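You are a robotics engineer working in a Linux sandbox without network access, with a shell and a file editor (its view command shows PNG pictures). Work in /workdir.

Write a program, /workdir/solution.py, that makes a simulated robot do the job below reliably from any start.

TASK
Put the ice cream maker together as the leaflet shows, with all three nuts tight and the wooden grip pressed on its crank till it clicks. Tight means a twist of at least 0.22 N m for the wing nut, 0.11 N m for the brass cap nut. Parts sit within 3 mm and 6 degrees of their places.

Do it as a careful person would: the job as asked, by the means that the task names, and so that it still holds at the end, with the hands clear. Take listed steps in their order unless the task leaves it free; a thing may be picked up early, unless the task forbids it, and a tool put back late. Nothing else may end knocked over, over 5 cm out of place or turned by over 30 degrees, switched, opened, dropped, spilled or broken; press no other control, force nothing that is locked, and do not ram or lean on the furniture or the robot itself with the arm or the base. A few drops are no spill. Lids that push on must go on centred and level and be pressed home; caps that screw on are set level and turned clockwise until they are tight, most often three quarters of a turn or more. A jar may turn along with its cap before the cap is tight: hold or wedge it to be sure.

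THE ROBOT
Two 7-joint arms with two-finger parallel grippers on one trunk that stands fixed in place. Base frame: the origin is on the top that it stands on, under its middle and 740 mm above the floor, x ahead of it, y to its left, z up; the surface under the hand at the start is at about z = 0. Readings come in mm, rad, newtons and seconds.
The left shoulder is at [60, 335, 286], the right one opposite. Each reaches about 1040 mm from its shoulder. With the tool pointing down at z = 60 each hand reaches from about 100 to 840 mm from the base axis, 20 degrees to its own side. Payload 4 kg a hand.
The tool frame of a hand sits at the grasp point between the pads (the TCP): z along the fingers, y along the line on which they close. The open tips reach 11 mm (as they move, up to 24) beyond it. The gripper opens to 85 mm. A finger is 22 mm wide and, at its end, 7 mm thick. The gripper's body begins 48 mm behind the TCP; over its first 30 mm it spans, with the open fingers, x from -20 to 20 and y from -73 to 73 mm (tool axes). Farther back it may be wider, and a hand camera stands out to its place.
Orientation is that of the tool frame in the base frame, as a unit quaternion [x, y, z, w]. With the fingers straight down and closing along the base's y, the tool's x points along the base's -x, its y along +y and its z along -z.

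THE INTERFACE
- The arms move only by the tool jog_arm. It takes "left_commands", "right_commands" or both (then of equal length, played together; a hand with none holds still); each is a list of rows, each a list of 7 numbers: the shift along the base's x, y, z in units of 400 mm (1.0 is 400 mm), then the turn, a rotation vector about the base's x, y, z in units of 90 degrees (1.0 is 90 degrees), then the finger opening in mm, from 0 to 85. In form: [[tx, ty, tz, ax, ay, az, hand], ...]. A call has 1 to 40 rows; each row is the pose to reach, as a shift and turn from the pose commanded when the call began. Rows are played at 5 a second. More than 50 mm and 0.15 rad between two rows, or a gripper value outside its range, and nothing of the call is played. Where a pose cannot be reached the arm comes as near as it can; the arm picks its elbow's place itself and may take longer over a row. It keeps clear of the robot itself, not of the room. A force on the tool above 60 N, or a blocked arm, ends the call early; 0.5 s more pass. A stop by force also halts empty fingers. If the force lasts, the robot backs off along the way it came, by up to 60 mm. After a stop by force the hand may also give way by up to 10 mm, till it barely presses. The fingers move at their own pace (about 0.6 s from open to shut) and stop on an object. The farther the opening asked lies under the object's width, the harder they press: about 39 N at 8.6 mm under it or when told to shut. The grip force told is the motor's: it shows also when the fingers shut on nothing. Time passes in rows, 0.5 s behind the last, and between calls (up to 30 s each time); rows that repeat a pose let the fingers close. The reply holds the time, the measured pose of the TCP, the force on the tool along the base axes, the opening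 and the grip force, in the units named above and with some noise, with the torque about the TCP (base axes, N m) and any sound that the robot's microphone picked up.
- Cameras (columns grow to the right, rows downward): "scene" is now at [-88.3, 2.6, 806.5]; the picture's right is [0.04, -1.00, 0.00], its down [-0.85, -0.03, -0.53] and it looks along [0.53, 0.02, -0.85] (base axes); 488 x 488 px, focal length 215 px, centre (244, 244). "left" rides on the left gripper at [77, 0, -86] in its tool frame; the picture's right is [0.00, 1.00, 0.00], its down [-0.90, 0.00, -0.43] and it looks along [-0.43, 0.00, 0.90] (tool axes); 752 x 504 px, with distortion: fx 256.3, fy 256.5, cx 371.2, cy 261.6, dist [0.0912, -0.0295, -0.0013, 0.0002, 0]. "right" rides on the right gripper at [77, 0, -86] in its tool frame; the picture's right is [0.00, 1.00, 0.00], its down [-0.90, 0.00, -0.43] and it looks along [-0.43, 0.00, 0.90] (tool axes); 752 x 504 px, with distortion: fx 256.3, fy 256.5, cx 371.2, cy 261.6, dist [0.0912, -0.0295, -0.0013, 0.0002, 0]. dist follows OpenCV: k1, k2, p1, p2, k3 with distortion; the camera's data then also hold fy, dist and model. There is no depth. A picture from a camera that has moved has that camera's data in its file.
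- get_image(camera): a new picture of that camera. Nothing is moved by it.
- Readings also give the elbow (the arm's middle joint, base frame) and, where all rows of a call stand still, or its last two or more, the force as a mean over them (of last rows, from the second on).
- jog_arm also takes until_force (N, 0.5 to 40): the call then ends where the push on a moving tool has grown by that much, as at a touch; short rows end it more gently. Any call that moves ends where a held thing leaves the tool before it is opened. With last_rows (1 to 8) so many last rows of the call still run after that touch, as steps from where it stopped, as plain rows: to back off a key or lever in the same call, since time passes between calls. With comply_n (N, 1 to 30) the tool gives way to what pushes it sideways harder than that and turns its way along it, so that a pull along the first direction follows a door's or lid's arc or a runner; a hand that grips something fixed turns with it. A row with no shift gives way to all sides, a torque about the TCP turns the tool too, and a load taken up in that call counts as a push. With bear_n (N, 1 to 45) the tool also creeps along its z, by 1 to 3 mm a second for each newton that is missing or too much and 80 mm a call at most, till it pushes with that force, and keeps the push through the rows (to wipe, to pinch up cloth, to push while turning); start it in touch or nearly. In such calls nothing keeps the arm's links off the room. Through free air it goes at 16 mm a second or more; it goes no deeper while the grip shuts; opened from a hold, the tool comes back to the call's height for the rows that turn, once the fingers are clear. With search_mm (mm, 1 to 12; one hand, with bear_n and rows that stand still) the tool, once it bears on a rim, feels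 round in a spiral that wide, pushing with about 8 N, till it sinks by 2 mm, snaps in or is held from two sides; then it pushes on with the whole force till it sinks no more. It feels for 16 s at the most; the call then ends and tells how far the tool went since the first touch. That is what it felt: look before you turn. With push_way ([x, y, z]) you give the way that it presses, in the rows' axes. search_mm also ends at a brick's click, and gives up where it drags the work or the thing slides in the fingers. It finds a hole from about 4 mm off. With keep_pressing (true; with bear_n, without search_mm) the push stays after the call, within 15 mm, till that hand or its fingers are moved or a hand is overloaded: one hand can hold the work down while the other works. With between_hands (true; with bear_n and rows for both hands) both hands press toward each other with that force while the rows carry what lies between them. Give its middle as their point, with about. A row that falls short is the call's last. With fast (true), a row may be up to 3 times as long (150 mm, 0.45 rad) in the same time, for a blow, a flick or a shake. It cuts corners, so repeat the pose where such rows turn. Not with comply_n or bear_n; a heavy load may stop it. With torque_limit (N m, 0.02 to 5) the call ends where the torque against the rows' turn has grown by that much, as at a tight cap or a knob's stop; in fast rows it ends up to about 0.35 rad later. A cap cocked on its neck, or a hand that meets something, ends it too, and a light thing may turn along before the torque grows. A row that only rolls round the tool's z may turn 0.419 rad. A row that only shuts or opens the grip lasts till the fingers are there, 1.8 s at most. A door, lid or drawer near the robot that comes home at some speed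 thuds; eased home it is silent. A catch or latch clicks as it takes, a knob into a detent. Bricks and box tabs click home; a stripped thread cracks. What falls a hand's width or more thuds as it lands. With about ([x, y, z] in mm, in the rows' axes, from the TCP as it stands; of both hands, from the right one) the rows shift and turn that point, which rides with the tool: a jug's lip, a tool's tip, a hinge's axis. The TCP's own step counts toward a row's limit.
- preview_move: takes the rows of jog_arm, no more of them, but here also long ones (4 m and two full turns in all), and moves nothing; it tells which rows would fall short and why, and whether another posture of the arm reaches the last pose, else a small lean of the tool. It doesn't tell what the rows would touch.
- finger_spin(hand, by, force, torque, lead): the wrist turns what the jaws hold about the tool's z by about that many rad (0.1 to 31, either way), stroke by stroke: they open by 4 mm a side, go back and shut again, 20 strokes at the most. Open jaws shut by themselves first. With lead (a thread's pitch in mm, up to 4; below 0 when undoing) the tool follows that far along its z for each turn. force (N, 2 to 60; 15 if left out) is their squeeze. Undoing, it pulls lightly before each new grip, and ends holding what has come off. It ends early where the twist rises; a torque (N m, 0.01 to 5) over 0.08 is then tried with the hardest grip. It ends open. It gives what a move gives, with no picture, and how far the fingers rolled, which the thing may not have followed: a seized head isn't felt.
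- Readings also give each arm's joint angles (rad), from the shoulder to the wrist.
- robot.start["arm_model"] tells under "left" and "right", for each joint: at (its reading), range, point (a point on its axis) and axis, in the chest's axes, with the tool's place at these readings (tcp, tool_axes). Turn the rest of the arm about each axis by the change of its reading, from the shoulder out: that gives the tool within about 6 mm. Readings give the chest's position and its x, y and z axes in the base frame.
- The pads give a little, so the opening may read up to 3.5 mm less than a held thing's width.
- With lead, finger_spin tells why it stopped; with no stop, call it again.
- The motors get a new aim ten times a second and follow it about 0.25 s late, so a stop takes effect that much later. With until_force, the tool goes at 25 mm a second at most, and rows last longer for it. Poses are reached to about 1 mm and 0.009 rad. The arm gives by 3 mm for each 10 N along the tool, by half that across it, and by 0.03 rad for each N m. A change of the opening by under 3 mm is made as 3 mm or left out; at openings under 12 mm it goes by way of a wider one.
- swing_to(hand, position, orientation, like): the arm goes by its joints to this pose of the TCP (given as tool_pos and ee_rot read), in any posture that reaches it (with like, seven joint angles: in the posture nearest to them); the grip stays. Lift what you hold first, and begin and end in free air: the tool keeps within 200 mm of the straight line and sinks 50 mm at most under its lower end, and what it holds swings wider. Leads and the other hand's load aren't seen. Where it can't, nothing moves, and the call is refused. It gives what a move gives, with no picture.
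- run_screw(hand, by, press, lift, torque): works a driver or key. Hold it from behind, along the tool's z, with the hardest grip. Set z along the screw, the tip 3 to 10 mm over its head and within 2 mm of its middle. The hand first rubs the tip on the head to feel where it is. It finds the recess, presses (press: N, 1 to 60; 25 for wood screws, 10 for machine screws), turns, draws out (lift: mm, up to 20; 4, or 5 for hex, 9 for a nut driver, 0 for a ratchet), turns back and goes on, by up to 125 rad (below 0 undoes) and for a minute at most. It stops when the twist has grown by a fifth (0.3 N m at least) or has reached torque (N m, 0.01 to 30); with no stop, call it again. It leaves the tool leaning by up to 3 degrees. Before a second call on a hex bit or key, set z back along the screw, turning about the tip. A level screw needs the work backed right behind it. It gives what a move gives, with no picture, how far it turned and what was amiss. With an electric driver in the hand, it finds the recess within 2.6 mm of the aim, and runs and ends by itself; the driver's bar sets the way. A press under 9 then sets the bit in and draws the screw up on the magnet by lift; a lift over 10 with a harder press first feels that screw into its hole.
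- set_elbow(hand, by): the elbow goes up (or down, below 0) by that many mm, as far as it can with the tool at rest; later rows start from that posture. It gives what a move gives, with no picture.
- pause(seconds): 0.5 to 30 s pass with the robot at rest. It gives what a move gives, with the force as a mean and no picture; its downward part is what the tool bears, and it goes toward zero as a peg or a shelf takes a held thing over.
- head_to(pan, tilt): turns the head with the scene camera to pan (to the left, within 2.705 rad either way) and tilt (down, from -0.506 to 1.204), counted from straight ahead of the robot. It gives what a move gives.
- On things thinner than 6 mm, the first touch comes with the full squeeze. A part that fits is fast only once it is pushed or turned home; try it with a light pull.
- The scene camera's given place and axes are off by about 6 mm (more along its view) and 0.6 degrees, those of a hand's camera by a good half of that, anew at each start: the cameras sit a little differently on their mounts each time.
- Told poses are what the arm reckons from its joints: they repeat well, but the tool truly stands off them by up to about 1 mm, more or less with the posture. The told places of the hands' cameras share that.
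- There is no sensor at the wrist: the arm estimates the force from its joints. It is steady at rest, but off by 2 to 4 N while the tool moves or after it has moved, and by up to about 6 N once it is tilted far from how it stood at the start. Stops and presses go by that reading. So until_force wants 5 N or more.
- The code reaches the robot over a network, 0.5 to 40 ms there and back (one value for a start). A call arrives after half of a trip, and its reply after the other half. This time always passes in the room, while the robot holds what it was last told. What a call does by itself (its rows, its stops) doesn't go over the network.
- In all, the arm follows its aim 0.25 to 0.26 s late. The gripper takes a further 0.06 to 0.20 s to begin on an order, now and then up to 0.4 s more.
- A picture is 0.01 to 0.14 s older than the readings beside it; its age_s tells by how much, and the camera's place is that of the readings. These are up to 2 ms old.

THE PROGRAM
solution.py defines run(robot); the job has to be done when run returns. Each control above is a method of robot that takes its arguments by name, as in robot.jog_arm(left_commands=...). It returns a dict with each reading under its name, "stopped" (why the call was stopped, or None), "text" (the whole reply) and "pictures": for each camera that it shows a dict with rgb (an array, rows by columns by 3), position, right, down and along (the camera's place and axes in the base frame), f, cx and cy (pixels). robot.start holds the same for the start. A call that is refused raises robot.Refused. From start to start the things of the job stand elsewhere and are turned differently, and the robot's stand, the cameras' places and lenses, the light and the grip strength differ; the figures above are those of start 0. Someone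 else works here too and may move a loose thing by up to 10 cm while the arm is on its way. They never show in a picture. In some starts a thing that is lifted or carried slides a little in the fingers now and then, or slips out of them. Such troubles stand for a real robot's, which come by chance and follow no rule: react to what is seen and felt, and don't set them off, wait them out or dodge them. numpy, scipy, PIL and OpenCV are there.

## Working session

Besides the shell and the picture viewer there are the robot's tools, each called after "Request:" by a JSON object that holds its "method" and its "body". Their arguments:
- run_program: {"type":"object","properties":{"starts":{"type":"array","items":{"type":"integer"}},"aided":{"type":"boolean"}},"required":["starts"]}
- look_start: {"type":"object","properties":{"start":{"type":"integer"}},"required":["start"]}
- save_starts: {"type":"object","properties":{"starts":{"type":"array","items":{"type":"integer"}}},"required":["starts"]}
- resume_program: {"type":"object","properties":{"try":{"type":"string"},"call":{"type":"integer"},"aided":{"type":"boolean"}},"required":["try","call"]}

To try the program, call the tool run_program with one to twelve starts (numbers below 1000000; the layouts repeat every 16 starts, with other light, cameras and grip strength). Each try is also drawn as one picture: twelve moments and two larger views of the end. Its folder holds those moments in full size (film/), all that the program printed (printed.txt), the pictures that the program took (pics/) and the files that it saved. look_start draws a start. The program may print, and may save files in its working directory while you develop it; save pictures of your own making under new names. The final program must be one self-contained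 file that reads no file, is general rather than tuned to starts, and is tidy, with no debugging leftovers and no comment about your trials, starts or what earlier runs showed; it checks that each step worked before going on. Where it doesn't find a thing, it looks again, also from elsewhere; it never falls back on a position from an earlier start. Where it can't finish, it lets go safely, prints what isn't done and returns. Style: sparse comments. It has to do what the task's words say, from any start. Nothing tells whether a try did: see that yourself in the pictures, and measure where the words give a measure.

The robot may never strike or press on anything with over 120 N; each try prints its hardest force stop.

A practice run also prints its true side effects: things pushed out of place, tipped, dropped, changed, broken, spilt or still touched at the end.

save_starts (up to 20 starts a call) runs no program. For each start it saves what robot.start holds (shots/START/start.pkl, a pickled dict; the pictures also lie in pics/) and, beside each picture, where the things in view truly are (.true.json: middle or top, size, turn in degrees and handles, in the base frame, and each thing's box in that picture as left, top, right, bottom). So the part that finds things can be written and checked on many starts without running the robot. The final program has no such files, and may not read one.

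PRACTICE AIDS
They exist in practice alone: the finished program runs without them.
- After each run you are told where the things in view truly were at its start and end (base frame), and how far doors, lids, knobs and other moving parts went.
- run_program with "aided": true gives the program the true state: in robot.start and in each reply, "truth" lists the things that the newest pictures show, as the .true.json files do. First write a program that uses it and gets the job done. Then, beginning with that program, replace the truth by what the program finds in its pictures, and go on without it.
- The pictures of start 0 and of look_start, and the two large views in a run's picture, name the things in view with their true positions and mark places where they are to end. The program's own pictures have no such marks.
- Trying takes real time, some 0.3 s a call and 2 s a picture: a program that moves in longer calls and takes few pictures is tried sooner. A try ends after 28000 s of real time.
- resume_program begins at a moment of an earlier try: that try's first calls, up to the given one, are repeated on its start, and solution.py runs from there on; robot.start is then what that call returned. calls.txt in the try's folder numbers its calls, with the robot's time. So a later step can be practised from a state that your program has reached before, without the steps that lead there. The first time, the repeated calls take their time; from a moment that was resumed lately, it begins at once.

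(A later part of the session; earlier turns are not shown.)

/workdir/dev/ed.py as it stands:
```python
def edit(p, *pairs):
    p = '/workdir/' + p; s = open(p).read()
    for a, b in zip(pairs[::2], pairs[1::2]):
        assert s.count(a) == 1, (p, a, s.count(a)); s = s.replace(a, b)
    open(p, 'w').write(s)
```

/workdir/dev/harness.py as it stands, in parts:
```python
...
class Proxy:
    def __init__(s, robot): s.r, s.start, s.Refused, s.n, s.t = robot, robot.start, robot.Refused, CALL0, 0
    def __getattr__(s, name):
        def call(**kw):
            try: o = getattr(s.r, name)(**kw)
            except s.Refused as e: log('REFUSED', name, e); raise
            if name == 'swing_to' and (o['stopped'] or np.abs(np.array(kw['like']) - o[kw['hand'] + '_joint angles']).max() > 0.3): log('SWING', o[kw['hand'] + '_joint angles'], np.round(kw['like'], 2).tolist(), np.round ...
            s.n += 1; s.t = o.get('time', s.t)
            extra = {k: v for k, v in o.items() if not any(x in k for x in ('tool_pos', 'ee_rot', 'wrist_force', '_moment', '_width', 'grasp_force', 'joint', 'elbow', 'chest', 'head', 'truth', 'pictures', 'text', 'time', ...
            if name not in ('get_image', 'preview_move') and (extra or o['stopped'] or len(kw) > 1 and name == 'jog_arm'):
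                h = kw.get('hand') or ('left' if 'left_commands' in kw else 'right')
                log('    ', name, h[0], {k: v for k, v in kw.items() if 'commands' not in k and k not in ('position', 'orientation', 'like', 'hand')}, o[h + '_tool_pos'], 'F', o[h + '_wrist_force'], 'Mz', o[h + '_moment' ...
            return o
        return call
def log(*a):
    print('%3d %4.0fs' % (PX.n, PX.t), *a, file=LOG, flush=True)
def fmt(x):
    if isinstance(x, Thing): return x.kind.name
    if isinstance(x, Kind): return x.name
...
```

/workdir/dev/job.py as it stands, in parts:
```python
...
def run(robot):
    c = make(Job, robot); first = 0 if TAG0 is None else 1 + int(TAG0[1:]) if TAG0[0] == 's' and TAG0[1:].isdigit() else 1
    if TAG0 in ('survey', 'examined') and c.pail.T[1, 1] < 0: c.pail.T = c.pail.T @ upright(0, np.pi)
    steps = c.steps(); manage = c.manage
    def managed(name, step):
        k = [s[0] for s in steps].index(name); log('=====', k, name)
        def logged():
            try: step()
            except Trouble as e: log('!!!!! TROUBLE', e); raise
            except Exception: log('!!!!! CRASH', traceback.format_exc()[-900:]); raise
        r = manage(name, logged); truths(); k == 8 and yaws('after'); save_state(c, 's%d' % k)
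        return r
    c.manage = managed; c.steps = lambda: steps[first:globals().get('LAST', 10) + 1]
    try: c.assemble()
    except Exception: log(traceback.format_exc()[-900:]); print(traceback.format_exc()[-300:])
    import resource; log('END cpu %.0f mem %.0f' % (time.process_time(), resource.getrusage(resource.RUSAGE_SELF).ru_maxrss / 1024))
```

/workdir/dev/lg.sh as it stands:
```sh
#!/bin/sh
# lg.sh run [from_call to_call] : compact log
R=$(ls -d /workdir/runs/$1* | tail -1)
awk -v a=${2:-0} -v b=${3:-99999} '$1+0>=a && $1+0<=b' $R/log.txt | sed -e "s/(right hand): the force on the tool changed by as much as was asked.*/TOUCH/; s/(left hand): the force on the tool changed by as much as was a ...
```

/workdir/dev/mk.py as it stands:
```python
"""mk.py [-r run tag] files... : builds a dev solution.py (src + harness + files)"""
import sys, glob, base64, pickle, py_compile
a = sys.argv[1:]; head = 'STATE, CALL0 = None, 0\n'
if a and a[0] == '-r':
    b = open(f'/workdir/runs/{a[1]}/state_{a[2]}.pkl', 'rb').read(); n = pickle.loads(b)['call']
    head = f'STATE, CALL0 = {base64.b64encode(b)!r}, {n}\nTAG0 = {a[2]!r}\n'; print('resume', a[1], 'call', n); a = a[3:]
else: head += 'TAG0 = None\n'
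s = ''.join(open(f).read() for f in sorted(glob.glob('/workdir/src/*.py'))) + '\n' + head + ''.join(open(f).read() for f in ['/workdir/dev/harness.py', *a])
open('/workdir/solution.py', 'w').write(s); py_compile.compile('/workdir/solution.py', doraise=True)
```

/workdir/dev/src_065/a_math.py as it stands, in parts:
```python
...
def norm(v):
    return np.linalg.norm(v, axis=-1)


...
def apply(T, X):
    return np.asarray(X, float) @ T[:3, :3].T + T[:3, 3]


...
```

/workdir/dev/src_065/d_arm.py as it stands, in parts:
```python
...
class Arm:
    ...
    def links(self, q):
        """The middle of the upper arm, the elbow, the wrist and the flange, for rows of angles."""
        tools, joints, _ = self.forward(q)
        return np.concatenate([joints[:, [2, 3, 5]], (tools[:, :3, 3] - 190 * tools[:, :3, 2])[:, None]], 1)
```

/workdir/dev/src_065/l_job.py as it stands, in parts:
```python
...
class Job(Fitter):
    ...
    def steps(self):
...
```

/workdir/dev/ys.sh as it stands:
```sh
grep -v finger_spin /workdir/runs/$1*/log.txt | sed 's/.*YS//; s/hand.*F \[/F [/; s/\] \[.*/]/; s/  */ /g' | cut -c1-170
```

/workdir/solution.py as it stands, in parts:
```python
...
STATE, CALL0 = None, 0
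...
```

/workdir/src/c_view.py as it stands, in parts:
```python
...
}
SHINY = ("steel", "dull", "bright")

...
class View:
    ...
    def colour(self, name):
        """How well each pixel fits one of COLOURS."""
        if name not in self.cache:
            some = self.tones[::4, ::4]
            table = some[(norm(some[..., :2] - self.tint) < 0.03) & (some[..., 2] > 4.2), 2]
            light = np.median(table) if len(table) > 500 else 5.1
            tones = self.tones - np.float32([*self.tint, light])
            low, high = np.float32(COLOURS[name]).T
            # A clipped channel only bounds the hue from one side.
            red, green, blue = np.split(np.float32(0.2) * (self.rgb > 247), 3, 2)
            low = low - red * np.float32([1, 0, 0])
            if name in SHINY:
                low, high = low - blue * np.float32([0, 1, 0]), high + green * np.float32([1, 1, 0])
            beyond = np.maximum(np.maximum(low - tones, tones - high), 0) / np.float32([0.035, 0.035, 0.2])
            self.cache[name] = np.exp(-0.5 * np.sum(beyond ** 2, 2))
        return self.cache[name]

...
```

View /tmp/m.png

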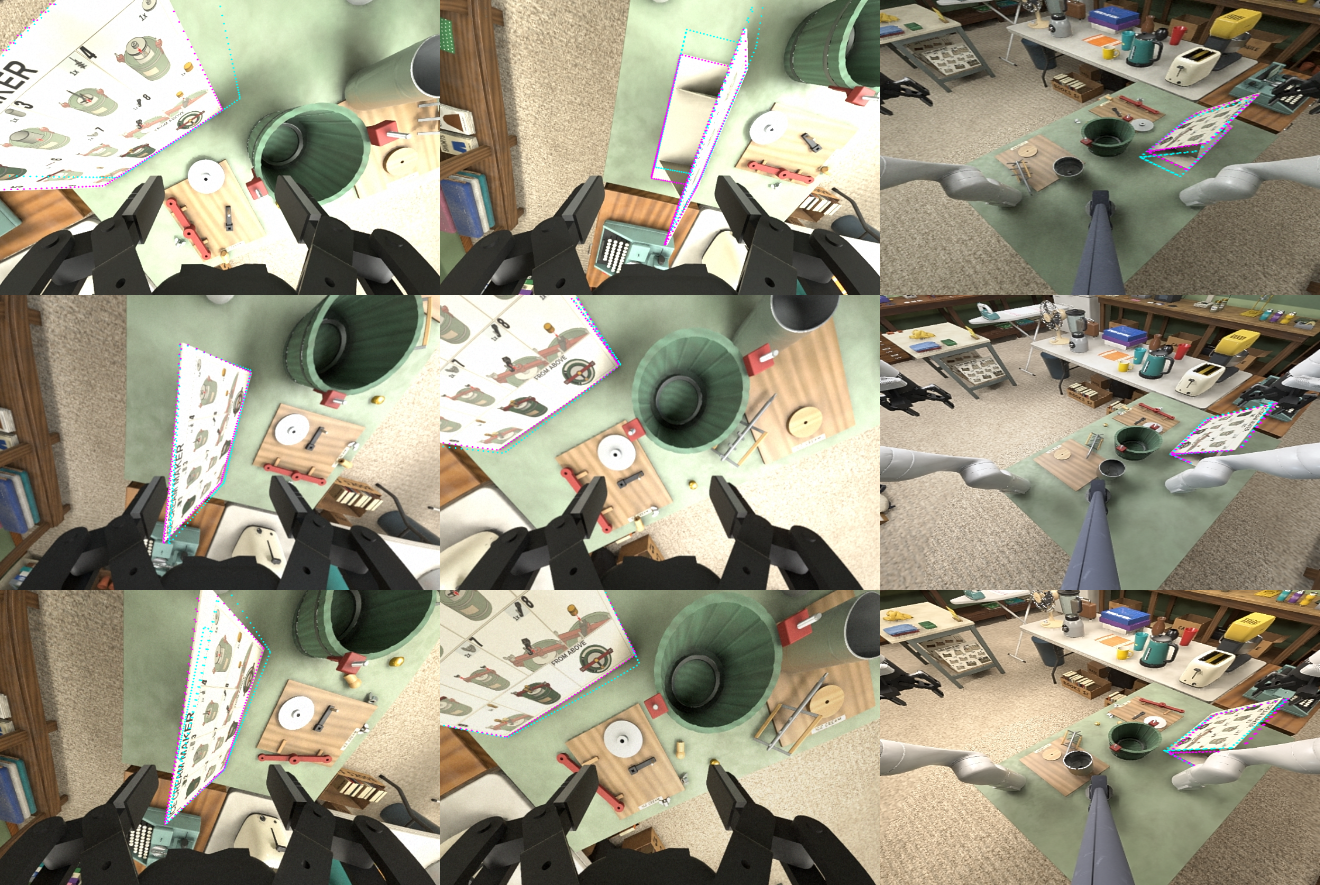

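```bash
cd /workdir && python3 - <<'E'
exec(open('dev/ed.py').read())
edit('src/c_view.py', 'SHINY = ("steel", "dull", "bright")', 'PALE = ("steel", "dull", "bright", "paper")', 'if name in SHINY:', 'if name in PALE:')
edit('dev/harness.py', '''            s.n += 1; s.t = o.get('time', s.t)
''', '''            s.n += 1; s.t = o.get('time', s.t)
            leaf = [t['centre'] for t in o.get('truth', ()) if 'leaflet' in t['name']]
            if leaf and leaf[0] != getattr(s, 'leaf', None): s.leaf = leaf[0]; log('LEAF', leaf[0])
            if s.job is not None and s.job.leaflet.T is not None and name in ('jog_arm', 'swing_to', 'finger_spin'):
                for h in s.job.hands:
                    q = np.array(o[h.side + '_joint angles'])
                    if norm(q - s.q.get(h.side, 0)) > 0.02:
                        s.q[h.side] = q; P = h.arm.links(q[None])[0]; X = P[:-1, None] + np.linspace(0, 1, 15)[:, None] * np.diff(P, axis=0)[:, None]
                        d = cKDTree(apply(s.job.leaflet.T, s.job.leaflet.kind.skin)).query(X)[0]
                        if d.min() < 80: log('NEAR', h.side, name, 'link', np.unravel_index(d.argmin(), d.shape), round(d.min()), np.round(q, 2).tolist())
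''', "s.r, s.start, s.Refused, s.n, s.t = robot, robot.start, robot.Refused, CALL0, 0", "s.r, s.start, s.Refused, s.n, s.t, s.job, s.q, s.leaf = robot, robot.start, robot.Refused, CALL0, 0, None, {}, None")
edit('dev/job.py', "    steps = c.steps(); manage", "    PX.job = c; steps = c.steps(); manage")
E
export OMP_NUM_THREADS=1 OPENBLAS_NUM_THREADS=1; (python3 dev/tsurvey2.py runs/06[014]_start* > /tmp/a.txt 2>&1 & python3 dev/tsurvey2.py runs/06[35]_start* runs/066_start27* > /tmp/b.txt 2>&1; timeout 10 true; wait) ; cat /tmp/a.txt /tmp/b.txt; cat src/d_arm.py | sed -n 1,116p
```

```text
Still running in the background as job /tmp/bash_jobs.1000/c42ccc8c7f03 (pid 28962).
```

```bash
cat /tmp/bash_jobs.1000/c42ccc8c7f03/stdout
```

```text
060_start196 4 34s 
060_start201 9 34s 
060_start202 10 34s 
060_start207 15 33s fram 0.79 !!8/2 boar 0.82 !!8/0 dash 0.51 !!9/0 cap  0.43 !!10/149 grip 0.79 !!11/1 wing 0.82 !!10/2 wing 0.57 !!1/34
060_start208 0 34s 
060_start211 3 35s 
061_start212 4 35s 
061_start213 5 35s 
061_start214 6 35s 
061_start216 8 35s 
061_start220 12 36s grip 0.81 !!6/4
061_start223 15 36s 
064_start241 1 36s 
064_start242 2 36s 
064_start243 3 35s 
064_start247 7 46s grip 0.67 !!1/172
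064_start252 12 34s 
064_start254 14 34s 
063_start226 2 36s cap  0.65 !!2/179
063_start228 4 35s 
063_start230 6 36s 
063_start234 10 34s 
063_start235 11 34s 
063_start237 13 35s 
065_start256 0 35s 
065_start261 5 35s 
065_start262 6 36s 
065_start265 9 36s cap  0.69 !!2/89 wing 0.74 !!6/37
065_start269 13 37s 
065_start271 15 35s 
066_start276 4 37s can 0.92 !!7/0

# ---------------------------------------------------------------- arms

def spin(axis, angles):
    return turn(np.multiply.outer(angles, axis))


def zyz(R):
    return (np.arctan2(R[:, 1, 2], R[:, 0, 2]), np.arccos(np.clip(R[:, 2, 2], -1, 1)),
            np.arctan2(R[:, 2, 1], -R[:, 2, 0]))


class Arm:
    """Kinematics of one arm, for choosing postures."""

    def __init__(self, model, chest):
        self.at = np.array(model["at"])
        self.point = np.array(model["point"]) + chest
        self.axis = unit(model["axis"])
        self.low, self.high = np.array(model["range"]).T
        self.tool = pose(np.array(model["tcp"]) + chest, np.array(model["tool_axes"]).T)
        tools, joints, ways = self.forward(np.zeros((1, 7)))
        self.rest = tools[0, :3, :3]
        self.sign = np.sign(ways[0].sum(1))
        self.shoulder = np.r_[joints[0, 0, :2], joints[0, 1, 2]]
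        self.upper, self.fore, self.hand = np.diff(np.r_[joints[0, [1, 3, 5], 2], tools[0, 2, 3]])

    def forward(self, q):
        """Tool poses, joint places and joint axes for rows of joint angles."""
        R, t = np.tile(np.eye(3), (len(q), 1, 1)), np.zeros((len(q), 3))
        joints, ways = [], []
        for i in range(7):
            joints.append(R @ self.point[i] + t)
            ways.append(R @ self.axis[i])
            R = R @ spin(self.axis[i], q[:, i] - self.at[i])
            t = joints[-1] - R @ self.point[i]
        T = np.tile(np.eye(4), (len(q), 1, 1))
        T[:, :3, :3], T[:, :3, 3] = R @ self.tool[:3, :3], R @ self.tool[:3, 3] + t
        return T, np.stack(joints, 1), np.stack(ways, 1)

    def tool_at(self, q):
        return self.forward(q[None])[0][0]

    def room(self, q):
        return np.minimum(q - self.low, self.high - q)

    def cost(self, q):
        """How near rows of joint angles are to limits and to stretched joints."""
        return (8 * np.sum(np.maximum(0.45 - self.room(q), 0) ** 2, 1) + 0.06 * np.sum(q[:, [0, 2, 4]] ** 2, 1)
                + 6 * np.maximum(0.7 - q[:, 3], 0) ** 2 + 4 * np.maximum(0.35 - np.abs(q[:, 5]), 0))

    def postures(self, T, swivels=np.arange(-75, 76, 15) * DEG):
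        """Joint angles that reach the pose with the elbow up, each with a cost."""
        swivel, shoulder_flip, wrist_flip = grid(swivels, [0, 1], [0, 1]).T
        wrist = np.tile(T[:3, 3] - self.hand * T[:3, 2] - self.shoulder, (len(swivel), 1))
        if not 215 < norm(wrist[0]) < self.upper + self.fore + 5:
            return np.zeros((0, 7)), np.zeros(0)
        for _ in range(3):
            d = np.minimum(norm(wrist), self.upper + self.fore - 0.5)[:, None]
            n = unit(wrist)
            up = unit(EZ - n * n[:, 2:])
            ahead = (d * d + self.upper ** 2 - self.fore ** 2) / (2 * d)
            out = np.cos(swivel)[:, None] * up + np.sin(swivel)[:, None] * np.cross(n, up)
            elbow = ahead * n + np.sqrt(np.maximum(self.upper ** 2 - ahead ** 2, 1)) * out
            e1, e2 = unit(elbow), unit(d * n - elbow)
            R = axes(e1, e2)
            bend = np.arccos(np.clip(np.sum(e1 * e2, 1), -1, 1))
            rest = (R @ spin(EY, bend)).transpose(0, 2, 1) @ T[:3, :3] @ self.rest.T
            q = np.stack([*zyz(R), bend, *zyz(rest)], 1)
            for first, flip in ((0, shoulder_flip), (4, wrist_flip)):
                q[:, [first, first + 2]] += np.pi * flip[:, None]
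                q[:, first + 1] *= 1 - 2 * flip
            q = wrap(q * self.sign)
            error = self.forward(q)[0][:, :3, 3] - T[:3, 3]
            wrist = wrist - error
        good = (norm(error) < 4) & (self.room(q).min(1) > 0.04) & (q[:, 3] > 0.25)
        cost = self.cost(q) + 0.8 * swivel ** 2 + 0.3 * wrist_flip
        order = np.flatnonzero(good)[np.argsort(cost[good])]
        return q[order], cost[order]

    def strain(self, places, pointing):
        """A quick estimate of the postures' cost for many places and directions of the tool."""
        wrist = places - self.hand * pointing - self.shoulder
        d = norm(wrist)[..., None]
        ahead = (d * d + self.upper ** 2 - self.fore ** 2) / (2 * d)
        n = wrist / d
        elbow = ahead * n + np.sqrt(np.maximum(self.upper ** 2 - ahead ** 2, 1)) * unit(EZ - n * n[..., 2:])
        bend = np.arccos(np.clip(np.sum(unit(wrist - elbow) * pointing, -1), -1, 1))
        d = d[..., 0]
        cost = ((d - 520) / 210) ** 4 + 12 * np.maximum(bend - 1.6, 0) ** 2 + 4 * np.maximum(0.35 - bend, 0)
        return np.where((d > 235) & (d < self.upper + self.fore - 6) & (bend < 2.45), cost, np.inf)

    def towards(self, q, T, stiff=300.0):
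        """Moves the joints from q as near to the pose as they get; stiff weighs the angles."""
        far, angle = gap(T, self.tool_at(q))
        weight = np.repeat([1, stiff], 3)
        for k in [*range(int(far / 30 + angle / 0.2) + 1, 0, -1), 1, 1, 1]:
            tools, joints, ways = self.forward(q[None])
            miss = np.r_[T[:3, 3] - tools[0, :3, 3], rotvec_of(T @ inverse(tools[0]))] * weight
            J = np.c_[np.cross(ways[0], tools[0, :3, 3] - joints[0]), ways[0]].T * weight[:, None]
            free = np.clip(self.room(q) / 0.3, 0.15, 1)
            step = free * (J.T @ np.linalg.solve(J * free @ J.T + 100 * np.eye(6), miss / k))
            q = np.clip(q + step / max(1, np.abs(step).max() / 0.3), self.low + 0.05, self.high - 0.05)
            q[3] = max(q[3], 0.25)
        return q

    def follow(self, q, T):
        """The posture that a straight move from q to the pose ends in, or None."""
        q = self.towards(q, T)
        far, angle = gap(T, self.tool_at(q))
        return q if far < 1 and angle < 0.01 else None

    def links(self, q):
        """The middle of the upper arm, the elbow, the wrist and the flange, for rows of angles."""
        tools, joints, _ = self.forward(q)
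        return np.concatenate([joints[:, [2, 3, 5]], (tools[:, :3, 3] - 190 * tools[:, :3, 2])[:, None]], 1)
```

```bash
cd /workdir && python3 - <<'E'
exec(open('dev/ed.py').read())
edit('dev/harness.py', "P = h.arm.links(q[None])[0];", "P = np.r_[[h.arm.shoulder], h.arm.links(q[None])[0]];")
E
python3 dev/mk.py dev/job.py
```

```text
(no output)
```

Request:
{"method": "run_program", "body": {"starts": [276,282,1005,1006,1053,1036], "aided": true}}

```text
start 276: the program ran to its end; ended at 1985 s after 748 calls; force stops 0; side effects: none; picture: runs/071_start276/film.png
truly, at the start (base frame, mm): ice cream pail middle [265.0, -101.0, 104.0], turned -135.0 degrees; cream can middle [104.0, 156.0, 81.0], turned 143.0 degrees; dasher middle [74.0, 75.0, 36.0], turned -109.0 degrees; can lid middle [482.0, -261.0, 21.0], turned 93.0 degrees; cross frame middle [676.0, -249.0, 29.0], turned -134.0 degrees; crank arm middle [574.0, -166.0, 26.0], turned 131.0 degrees; wing nut middle [495.0, 147.0, 8.0], turned -106.0 degrees; wing nut middle [539.0, 37.0, 8.0], turned 132.0 degrees; brass cap nut middle [562.0, -73.0, 18.0], turned 166.0 degrees; crank grip middle [488.0, -43.0, 12.0], turned -89.0 degrees; ice cream parts board middle [592.0, -205.0, 9.0], turned 131.0 degrees; ice cream maker leaflet middle [376.0, -483.0, 133.0], turned 135.0 degrees; ice cream parts board middle [209.0, 180.0, 9.0], turned 135.0 degrees
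truly, at the end (base frame, mm): ice cream pail middle [261.0, -96.0, 104.0], turned -143.0 degrees; cream can middle [261.0, -95.0, 89.0], turned -30.0 degrees; can lid middle [261.0, -96.0, 166.0], turned 104.0 degrees; cross frame middle [261.0, -96.0, 192.0], turned 37.0 degrees; crank arm middle [240.0, -70.0, 222.0], turned 129.0 degrees; wing nut middle [174.0, -162.0, 205.0], turned -92.0 degrees; wing nut middle [349.0, -29.0, 205.0], turned 161.0 degrees; brass cap nut middle [261.0, -95.0, 226.0], turned 75.0 degrees; crank grip middle [219.0, -43.0, 237.0], turned 87.0 degrees; ice cream maker leaflet middle [378.0, -484.0, 133.0], turned 136.0 degrees
truly, parts that move: toaster browning dial turns from 0 (shut) to 250 (open) degrees: 100 at the start, 100 to 100 on the way, 100 at the end; toaster cancel button slides from 0 (shut) to 2 (open) mm: -0 at the start, -0 to -0 on the way, -0 at the end
The ice cream maker is put together.

start 282: the program ran to its end; ended at 2020 s after 819 calls; force stops 0; side effects: none; picture: runs/071_start282/film.png
truly, at the start (base frame, mm): ice cream pail middle [311.0, -170.0, 104.0], turned 135.0 degrees; cream can middle [135.0, -48.0, 78.0], turned 133.0 degrees; dasher middle [330.0, 24.0, 32.0], turned 75.0 degrees; can lid middle [498.0, -294.0, 21.0], turned 135.0 degrees; cross frame middle [674.0, -339.0, 29.0], turned 44.0 degrees; crank arm middle [569.0, -234.0, 26.0], turned 135.0 degrees; wing nut middle [721.0, -374.0, 8.0], turned 110.0 degrees; wing nut middle [655.0, -130.0, 16.0], turned 25.0 degrees; brass cap nut middle [534.0, -43.0, 10.0], turned -162.0 degrees; crank grip middle [717.0, -167.0, 16.0], turned 45.0 degrees; ice cream maker leaflet middle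 [370.0, -550.0, 133.0], turned 139.0 degrees
truly, at the end (base frame, mm): ice cream pail middle [309.0, -174.0, 104.0], turned 130.0 degrees; cream can middle [307.0, -174.0, 89.0], turned -83.0 degrees; can lid middle [308.0, -174.0, 166.0], turned 97.0 degrees; cross frame middle [308.0, -173.0, 192.0], turned 130.0 degrees; crank arm middle [334.0, -152.0, 221.0], turned 38.0 degrees; wing nut middle [379.0, -258.0, 205.0], turned -128.0 degrees; wing nut middle [238.0, -90.0, 205.0], turned 103.0 degrees; brass cap nut middle [309.0, -173.0, 226.0], turned 179.0 degrees; crank grip middle [361.0, -131.0, 236.0], turned -6.0 degrees; ice cream maker leaflet middle [370.0, -550.0, 133.0], turned 139.0 degrees
truly, parts that move: toaster browning dial turns from 0 (shut) to 250 (open) degrees: 100 at the start, 100 to 100 on the way, 100 at the end; toaster cancel button slides from 0 (shut) to 2 (open) mm: -0 at the start, -0 to -0 on the way, -0 at the end
The ice cream maker is put together.

start 1005: the program ran to its end; ended at 2025 s after 831 calls; force stops 0; side effects: none; picture: runs/071_start1005/film.png
truly, at the start (base frame, mm): ice cream pail middle [382.0, -99.0, 104.0], turned 135.0 degrees; cream can middle [247.0, 57.0, 81.0], turned -149.0 degrees; dasher middle [241.0, 417.0, 32.0], turned -19.0 degrees; can lid middle [576.0, -215.0, 21.0], turned 132.0 degrees; cross frame middle [727.0, -262.0, 29.0], turned -138.0 degrees; crank arm middle [669.0, -142.0, 26.0], turned 51.0 degrees; wing nut middle [542.0, 95.0, 8.0], turned -128.0 degrees; wing nut middle [623.0, -61.0, 9.0], turned -127.0 degrees; brass cap nut middle [428.0, 62.0, 10.0], turned -120.0 degrees; crank grip middle [642.0, -3.0, 12.0],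 turned -80.0 degrees; ice cream maker leaflet middle [401.0, -454.0, 133.0], turned 127.0 degrees; ice cream parts board middle [279.0, 180.0, 9.0], turned 135.0 degrees; ice cream parts board middle [669.0, -198.0, 9.0], turned 132.0 degrees
truly, at the end (base frame, mm): ice cream pail middle [383.0, -99.0, 104.0], turned 133.0 degrees; cream can middle [382.0, -101.0, 89.0], turned 99.0 degrees; can lid middle [382.0, -101.0, 166.0], turned 43.0 degrees; cross frame middle [383.0, -101.0, 192.0], turned -47.0 degrees; crank arm middle [407.0, -78.0, 221.0], turned 43.0 degrees; wing nut middle [458.0, -180.0, 205.0], turned 22.0 degrees; wing nut middle [307.0, -19.0, 205.0], turned -68.0 degrees; brass cap nut middle [383.0, -100.0, 226.0], turned 18.0 degrees; crank grip middle [432.0, -55.0, 237.0], turned 133.0 degrees; ice cream maker leaflet middle [403.0, -457.0, 133.0], turned 127.0 degrees
truly, parts that move: toaster browning dial turns from 0 (shut) to 250 (open) degrees: 100 at the start, 100 to 100 on the way, 100 at the end; toaster cancel button slides from 0 (shut) to 2 (open) mm: -0 at the start, -0 to -0 on the way, -0 at the end; toaster lever slides from 0 (shut) to 76 (open) mm: -0 at the start, -0 to -0 on the way, -0 at the end
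The ice cream maker is put together.

start 1006: the program ran to its end; ended at 1868 s after 734 calls; force stops 0; side effects: none; picture: runs/071_start1006/film.png
truly, at the start (base frame, mm): ice cream pail middle [382.0, -28.0, 104.0], turned 135.0 degrees; cream can middle [214.0, 141.0, 81.0], turned -173.0 degrees; dasher middle [318.0, 262.0, 45.0], turned 20.0 degrees; can lid middle [569.0, -152.0, 21.0], turned 135.0 degrees; cross frame middle [722.0, -192.0, 29.0], turned -135.0 degrees; crank arm middle [665.0, -181.0, 26.0], turned -137.0 degrees; wing nut middle [480.0, 180.0, 8.0], turned -121.0 degrees; wing nut middle [751.0, -248.0, 8.0], turned 166.0 degrees; brass cap nut middle [681.0, -375.0, 10.0], turned 141.0 degrees; crank grip middle [528.0, 146.0, 12.0], turned -172.0 degrees; ice cream maker leaflet middle [467.0, -396.0, 133.0], turned 135.0 degrees; ice cream parts board middle [279.0, 251.0, 9.0], turned 135.0 degrees
truly, at the end (base frame, mm): ice cream pail middle [382.0, -28.0, 104.0], turned 134.0 degrees; cream can middle [382.0, -28.0, 89.0], turned -158.0 degrees; can lid middle [382.0, -29.0, 166.0], turned 28.0 degrees; cross frame middle [383.0, -29.0, 192.0], turned 134.0 degrees; crank arm middle [407.0, -6.0, 221.0], turned 41.0 degrees; wing nut middle [306.0, 52.0, 205.0], turned 144.0 degrees; wing nut middle [458.0, -108.0, 205.0], turned 110.0 degrees; brass cap nut middle [383.0, -28.0, 226.0], turned -28.0 degrees; crank grip middle [433.0, 16.0, 237.0], turned -6.0 degrees; ice cream maker leaflet middle [467.0, -396.0, 133.0], turned 135.0 degrees
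truly, parts that move: toaster browning dial turns from 0 (shut) to 250 (open) degrees: 100 at the start, 100 to 100 on the way, 100 at the end; toaster cancel button slides from 0 (shut) to 2 (open) mm: -0 at the start, -0 to -0 on the way, -0 at the end; toaster lever slides from 0 (shut) to 76 (open) mm: -0 at the start, -0 to -0 on the way, -0 at the end
The ice cream maker is put together.

start 1053: the program ran to its end; ended at 1907 s after 762 calls; force stops 0; side effects: none; picture: runs/071_start1053/film.png
truly, at the start (base frame, mm): ice cream pail middle [382.0, -99.0, 104.0], turned 135.0 degrees; cream can middle [247.0, 57.0, 81.0], turned -149.0 degrees; dasher middle [241.0, 417.0, 32.0], turned -19.0 degrees; can lid middle [576.0, -215.0, 21.0], turned 132.0 degrees; cross frame middle [727.0, -262.0, 29.0], turned -138.0 degrees; crank arm middle [669.0, -142.0, 26.0], turned 51.0 degrees; wing nut middle [542.0, 95.0, 8.0], turned -128.0 degrees; wing nut middle [623.0, -61.0, 9.0], turned -127.0 degrees; brass cap nut middle [428.0, 62.0, 10.0], turned -120.0 degrees; crank grip middle [642.0, -3.0, 12.0], turned -80.0 degrees; ice cream maker leaflet middle [401.0, -454.0, 133.0], turned 127.0 degrees; ice cream parts board middle [279.0, 180.0, 9.0], turned 135.0 degrees; ice cream parts board middle [669.0, -198.0, 9.0], turned 132.0 degrees
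truly, at the end (base frame, mm): ice cream pail middle [382.0, -98.0, 104.0], turned 135.0 degrees; cream can middle [381.0, -99.0, 89.0], turned 113.0 degrees; can lid middle [381.0, -98.0, 166.0], turned -99.0 degrees; cross frame middle [381.0, -98.0, 192.0], turned -45.0 degrees; crank arm middle [406.0, -74.0, 221.0], turned 43.0 degrees; wing nut middle [305.0, -20.0, 205.0], turned 116.0 degrees; wing nut middle [459.0, -176.0, 205.0], turned 101.0 degrees; brass cap nut middle [382.0, -97.0, 226.0], turned 178.0 degrees; crank grip middle [431.0, -51.0, 236.0], turned 104.0 degrees; ice cream maker leaflet middle [401.0, -454.0, 133.0], turned 127.0 degrees
truly, parts that move: toaster browning dial turns from 0 (shut) to 250 (open) degrees: 100 at the start, 100 to 100 on the way, 100 at the end; toaster cancel button slides from 0 (shut) to 2 (open) mm: -0 at the start, -0 to -0 on the way, -0 at the end; toaster lever slides from 0 (shut) to 76 (open) mm: -0 at the start, -0 to -0 on the way, -0 at the end
The ice cream maker is put together.

start 1036: the program ran to its end; ended at 2416 s after 1017 calls; force stops 0; side effects: none; picture: runs/071_start1036/film.png
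truly, at the start (base frame, mm): ice cream pail middle [364.0, -68.0, 104.0], turned -138.0 degrees; cream can middle [169.0, 82.0, 81.0], turned 141.0 degrees; dasher middle [381.0, 71.0, 32.0], turned -105.0 degrees; can lid middle [461.0, -243.0, 21.0], turned 138.0 degrees; cross frame middle [651.0, -262.0, 29.0], turned -135.0 degrees; crank arm middle [569.0, -163.0, 26.0], turned 135.0 degrees; wing nut middle [467.0, 109.0, 8.0], turned 171.0 degrees; wing nut middle [548.0, -287.0, 16.0], turned 4.0 degrees; brass cap nut middle [608.0, -82.0, 18.0], turned -180.0 degrees; crank grip middle [676.0, -382.0, 12.0], turned 117.0 degrees; ice cream parts board middle [217.0, 185.0, 9.0], turned 138.0 degrees; ice cream maker leaflet middle [388.0, -464.0, 133.0], turned 133.0 degrees
truly, at the end (base frame, mm): ice cream pail middle [365.0, -68.0, 104.0], turned -140.0 degrees; cream can middle [366.0, -66.0, 89.0], turned 89.0 degrees; can lid middle [366.0, -67.0, 166.0], turned 10.0 degrees; cross frame middle [366.0, -67.0, 192.0], turned -141.0 degrees; crank arm middle [344.0, -42.0, 222.0], turned 130.0 degrees; wing nut middle [450.0, 3.0, 205.0], turned 37.0 degrees; wing nut middle [281.0, -138.0, 205.0], turned -164.0 degrees; brass cap nut middle [366.0, -66.0, 226.0], turned 55.0 degrees; crank grip middle [322.0, -16.0, 237.0], turned 35.0 degrees; ice cream maker leaflet middle [388.0, -464.0, 133.0], turned 133.0 degrees
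truly, parts that move: toaster browning dial turns from 0 (shut) to 250 (open) degrees: 100 at the start, 100 to 100 on the way, 100 at the end; toaster cancel button slides from 0 (shut) to 2 (open) mm: -0 at the start, -0 to -0 on the way, -0 at the end; toaster lever slides from 0 (shut) to 76 (open) mm: -0 at the start, -0 to -0 on the way, -0 at the end
Trouble in putting the frame on: the right hand did not get there (stopped in row 3 (right hand): the held thing left the tool; the commanded pose is now the measured one)
Trouble in freeing the right hand: the frame slipped out of the fingers
Trouble in putting the frame on: the right hand did not get there (stopped in row 5 (right hand): the held thing left the tool; the commanded pose is now the measured one)
Trouble in freeing the right hand: the frame slipped out of the fingers
Trouble in tightening wing nut 2: the wing nut slipped out of the fingers
The ice cream maker is put together.
```

```bash
cd /workdir && for s in 276 1005 1053 1036; do echo == $s; grep -E "LEAF|NEAR|=====" runs/071_start$s/log.txt | sed 's/np.int64//g' | awk '/=====/ {step=$0; next} /NEAR/ { d=$(9)+0; if (d<62) { if (step) {print step; step=""}; print } next} {if (step) {print step; step=""}; print}' | cut -c1-130 | head -30; done
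```

```text
== 276
  0    0s ===== 0 finding the parts
  1    1s LEAF [376.0, -483.0, 133.0]
343  817s ===== 6 tightening wing nut 2
368  871s NEAR right jog_arm link ((0), (8)) 59 [-0.04, 1.34, -0.95, 1.46, -0.2, 0.73, 1.88]
372  875s NEAR right jog_arm link ((0), (8)) 52 [-0.03, 1.41, -0.93, 1.44, -0.18, 0.7, 1.91]
373  878s NEAR right jog_arm link ((0), (8)) 54 [-0.03, 1.4, -0.93, 1.42, -0.17, 0.72, 1.91]
375  881s NEAR right jog_arm link ((0), (8)) 56 [-0.13, 1.33, -0.94, 1.41, -0.16, 0.84, 1.9]
386  909s LEAF [378.0, -484.0, 133.0]
== 1005
  0    0s ===== 0 finding the parts
  1    1s LEAF [401.0, -454.0, 133.0]
206  442s ===== 5 tightening wing nut 1
269  560s LEAF [403.0, -457.0, 133.0]
== 1053
  0    0s ===== 0 finding the parts
  1    1s LEAF [401.0, -454.0, 133.0]
== 1036
  0    0s ===== 0 finding the parts
  1    1s LEAF [388.0, -464.0, 133.0]
833 2109s ===== 9 pressing the grip on
845 2144s NEAR right swing_to link ((0), (10)) 60 [-0.28, 1.33, 0.03, 0.28, -0.35, 1.82, -0.85]
```

```bash
cd /workdir && X='STATE' W=170 sh dev/lg.sh 071_start1005 206 272 | sed 's/np.int64//g'; X='STATE|NEAR' W=170 sh dev/lg.sh 071_start276 343 388
```

```text
206 442s TRUTH [('pail', 382.0, -99.0, 104.0, 135.0, 0), ('can', 383.0, -99.0, 89.0, 101.0, 0), ('dasher', 383.0, -99.0, 123.0, -44.0, 0), ('lid', 383.0, -99.0, 166.0, 45
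206 442s ===== 5 tightening wing nut 1
212 453s study wing nut -> [1] [553.1 85.9 9.4] z[-0.787 0.614 -0.058] yaw -127.9 like 0.80 
216 462s study wing nut -> [2] [551.9 85.5 8.5] z[-0.771 0.636 -0. ] yaw -129.5 like 0.77 0.69 (2.0s)
216 462s plan wing nut -> [5] right cost 6.6 lean 30/0 pinch [ 0. 0. 17.] w38 at [ 3.5 0. 18.6] [215. 165. 8.] yaw -105.0 
226 481s close_in wing nut -> True low -0.0 
227 484s jog_arm r uf8 [535.1, 100.7, 26.4] F [-2.0, -1.3, -1.2] Mz 0.35 w 58.0 
232 489s check_hold -> . wing nut pinch at [ 4.2 0.1 18.6] axis [ 0.871 0.005 -0.491] w 38.8 sup 0.83 
232 489s pick wing nut -> True 
233 493s NEAR right jog_arm link ((0), (10)) 76 [0.4, 1.33, -0.84, 1.2, -0.13, 1.27, 2.05]
233 493s bring -> [215. 165. 8.] yaw -105.0 LOW q [ 0.4 1.3 -0.8 1.2 -0.1 1.3 2.1] 
235 494s check_hold -> . wing nut pinch at [ 4.1 0.1 18.6] axis [ 0.87 0.003 -0.492] w 38.8 sup 0.88 
237 497s NEAR right jog_arm link ((0), (11)) 70 [0.42, 1.4, -0.82, 1.17, -0.11, 1.26, 2.08]
237 497s jog_arm r uf8 [232.1, 160.5, 40.4] F [0.2, 1.9, -1.1] Mz 0.19 w 38.8 
238 500s NEAR right jog_arm link ((0), (11)) 69 [0.43, 1.42, -0.81, 1.16, -0.1, 1.26, 2.09]
238 500s jog_arm r uf6 [233.2, 160.7, 30.9] F [-0.2, 1.8, -1.2] Mz 0.23 w 38.8 {'the right upper arm leant on something, up to 8 N': ''}
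239 501s jog_arm r {} [233.3, 160.7, 30.4] F [-0.2, 1.6, -0.8] Mz 0.2 w 58.8 {'the right upper arm leant on something, up to 9 N': ''}
240 503s NEAR right jog_arm link ((0), (11)) 67 [0.39, 1.4, -0.81, 1.02, -0.09, 1.44, 2.08]
240 503s jog_arm r {} [287.6, 146.3, 62.7] F [-0.7, 1.0, -2.2] Mz 0.0 w 58.8 {'the right upper arm leant on something, up to 10 N': ''}
247 511s study wing nut -> [1] [216. 165.5 8. ] yaw -105.5 like 0.85 
251 523s study wing nut -> [2] [215.8 164.6 8. ] yaw -103.8 like 0.80 0.56 (1.6s)
251 523s plan wing nut -> [5] right cost 0.1 lean 0/0 pinch [0. 0. 9.] w17 at [ 0. 0. 18.3] final 
262 544s close_in wing nut -> True low 0.0 
263 547s jog_arm r uf8 [215.7, 165.8, 35.6] F [-1.2, 0.1, -1.2] Mz 0.08 w 36.8 
267 551s check_hold -> . wing nut pinch at [ 0.7 -0. 17.6] axis [ 0. -0.004 -1. ] w 16.8 sup 0.87 
267 551s pick wing nut -> True 
267 551s ROUTE right wing nut [85, 305, 313, 263] 0.1s
269 560s LEAF [403.0, -457.0, 133.0]
270 562s bring -> [ 459.1 -178.5 201.5] z[-0.003 0.004 1. ] yaw 60.0 LOW q [ 0.3 0.3 -0. 1.6 0. 1.2 0.7] 
343 817s TRUTH [('pail', 260.0, -94.0, 104.0, -141.0, 0), ('can', 259.0, -93.0, 89.0, -28.0, 0), ('dasher', 259.0, -93.0, 123.0, -140.0, 0), ('lid', 260.0, -93.0, 166.0, 
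343 817s ===== 6 tightening wing nut 2
349 826s study wing nut -> [1] [507.5 143.7 8.6] z[-0.963 0.271 -0. ] yaw -105.7 like 0.83 
352 832s study wing nut -> [2] [507.1 143.1 8.6] z[-0.96 0.279 -0. ] yaw -106.2 like 0.80 0.86 (1.8s)
352 832s plan wing nut -> [5] right cost 6.5 lean 30/-0 pinch [ 0. 0. 17.] w38 at [ 3.5 0. 18.6] [410. 150. 0.] yaw -150.0 
361 858s close_in wing nut -> True low 0.0 
362 861s jog_arm r uf8 [484.9, 149.3, 26.8] F [-0.7, -0.6, -0.4] Mz -0.07 w 58.1 
367 867s check_hold -> . wing nut pinch at [ 3.6 -0.1 18.8] axis [ 0.875 -0.005 -0.485] w 38.9 sup 0.83 
367 867s pick wing nut -> True 
368 871s jog_arm r {} [419.8, 134.0, 74.5] F [1.0, -0.3, -1.2] Mz 0.06 w 38.9 {'the right upper arm leant on something, up to 16 N': ''}
368 871s bring -> [410. 150. 0.] yaw -150.0 LOW q [-0. 1.3 -1. 1.5 -0.2 0.7 1.9] 
369 871s jog_arm r {} [419.8, 133.9, 74.4] F [1.1, -0.3, -1.3] Mz 0.07 w 38.9 {'the right upper arm leant on something, up to 16 N': ''}
370 871s check_hold -> . wing nut pinch at [ 3.6 -0. 18.8] axis [ 0.875 -0.008 -0.485] w 38.9 sup 0.89 
371 873s jog_arm r {} [419.4, 134.6, 67.7] F [0.7, -0.3, -1.7] Mz 0.13 w 38.9 {'the right upper arm leant on something, up to 20 N': ''}
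372 875s jog_arm r uf8 [418.8, 135.1, 34.8] F [1.4, -1.0, -1.4] Mz 0.23 w 38.9 {'the right upper arm leant on something, up to 54 N': '', 'hardest press of base, trunk or
373 878s jog_arm r uf6 [425.2, 134.0, 41.5] F [1.1, -1.2, -1.5] Mz 0.09 w 38.9 row 11 (right hand): the arm was blocked (upper arm on something outside); the commanded po
374 880s jog_arm r {} [427.1, 134.0, 43.7] F [1.8, 0.9, -1.6] Mz 0.27 w 58.3 {'the right upper arm leant on something, up to 47 N': '', 'hardest press of base, trunk or a
375 881s jog_arm r {} [453.0, 85.1, 75.0] F [0.6, 1.1, -1.1] Mz 0.15 w 58.3 {'the right upper arm leant on something, up to 43 N': '', 'hardest press of base, trunk or ar
376 883s jog_arm r {} [451.8, 84.8, 184.0] F [0.6, -0.5, -1.9] Mz -0.01 w 58.3 {'the right upper arm leant on something, up to 15 N': '', 'hardest press of base, trunk or
377 885s swing_to r {} [426.2, 92.7, 123.1] F [0.2, 0.5, -1.4] Mz 0.1 w 58.3 {'hardest press of base, trunk or arm so far': '71 N'}
378 887s swing_to r {} [441.0, 105.9, 204.3] F [-0.5, -0.6, -1.5] Mz -0.06 w 58.3 {'hardest press of base, trunk or arm so far': '71 N'}
379 888s jog_arm r {} [440.4, 106.3, 94.8] F [-0.1, -1.4, -0.7] Mz -0.09 w 58.3 {'hardest press of base, trunk or arm so far': '71 N'}
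380 890s jog_arm r {} [440.4, 106.3, 94.7] F [-0.1, -1.4, -0.7] Mz -0.08 w 85.3 {'hardest press of base, trunk or arm so far': '71 N'}
381 891s jog_arm r {} [440.4, 106.3, 94.8] F [-0.2, -1.5, -0.6] Mz -0.09 w 85.3 {'hardest press of base, trunk or arm so far': '71 N'}
382 891s study wing nut -> [1] [418.1 149.2 0.2] z[-0.014 0.024 1. ] yaw -149.2 like 0.83 
383 900s swing_to r {} [420.9, 148.5, 93.5] F [0.2, -0.5, -1.2] Mz 0.01 w 85.3 {'hardest press of base, trunk or arm so far': '71 N'}
384 901s jog_arm r {} [420.9, 148.5, 93.6] F [0.2, -0.5, -1.2] Mz 0.0 w 85.3 {'hardest press of base, trunk or arm so far': '71 N'}
385 901s study wing nut -> [2] [418. 150. 0.] yaw -149.5 like 0.80 0.81 (1.7s)
385 901s plan wing nut -> [5] left cost 0.2 lean 0/-0 pinch [0. 0. 9.] w17 at [ 0. 0. 18.3] final 
386 909s LEAF [378.0, -484.0, 133.0]
386 909s swing_to r {} [472.4, -148.0, 350.8] F [-0.3, -0.7, -0.6] Mz -0.16 w 85.3 {'hardest press of base, trunk or arm so far': '71 N'}
387 915s swing_to r {} [300.1, -470.6, 419.9] F [0.2, 0.0, -0.8] Mz -0.02 w 85.3 {'hardest press of base, trunk or arm so far': '71 N'}
388 917s jog_arm l {} [299.7, 469.7, 419.7] F [0.8, -0.2, -0.1] Mz 0.02 w 37.3 {'hardest press of base, trunk or arm so far': '71 N'}
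```

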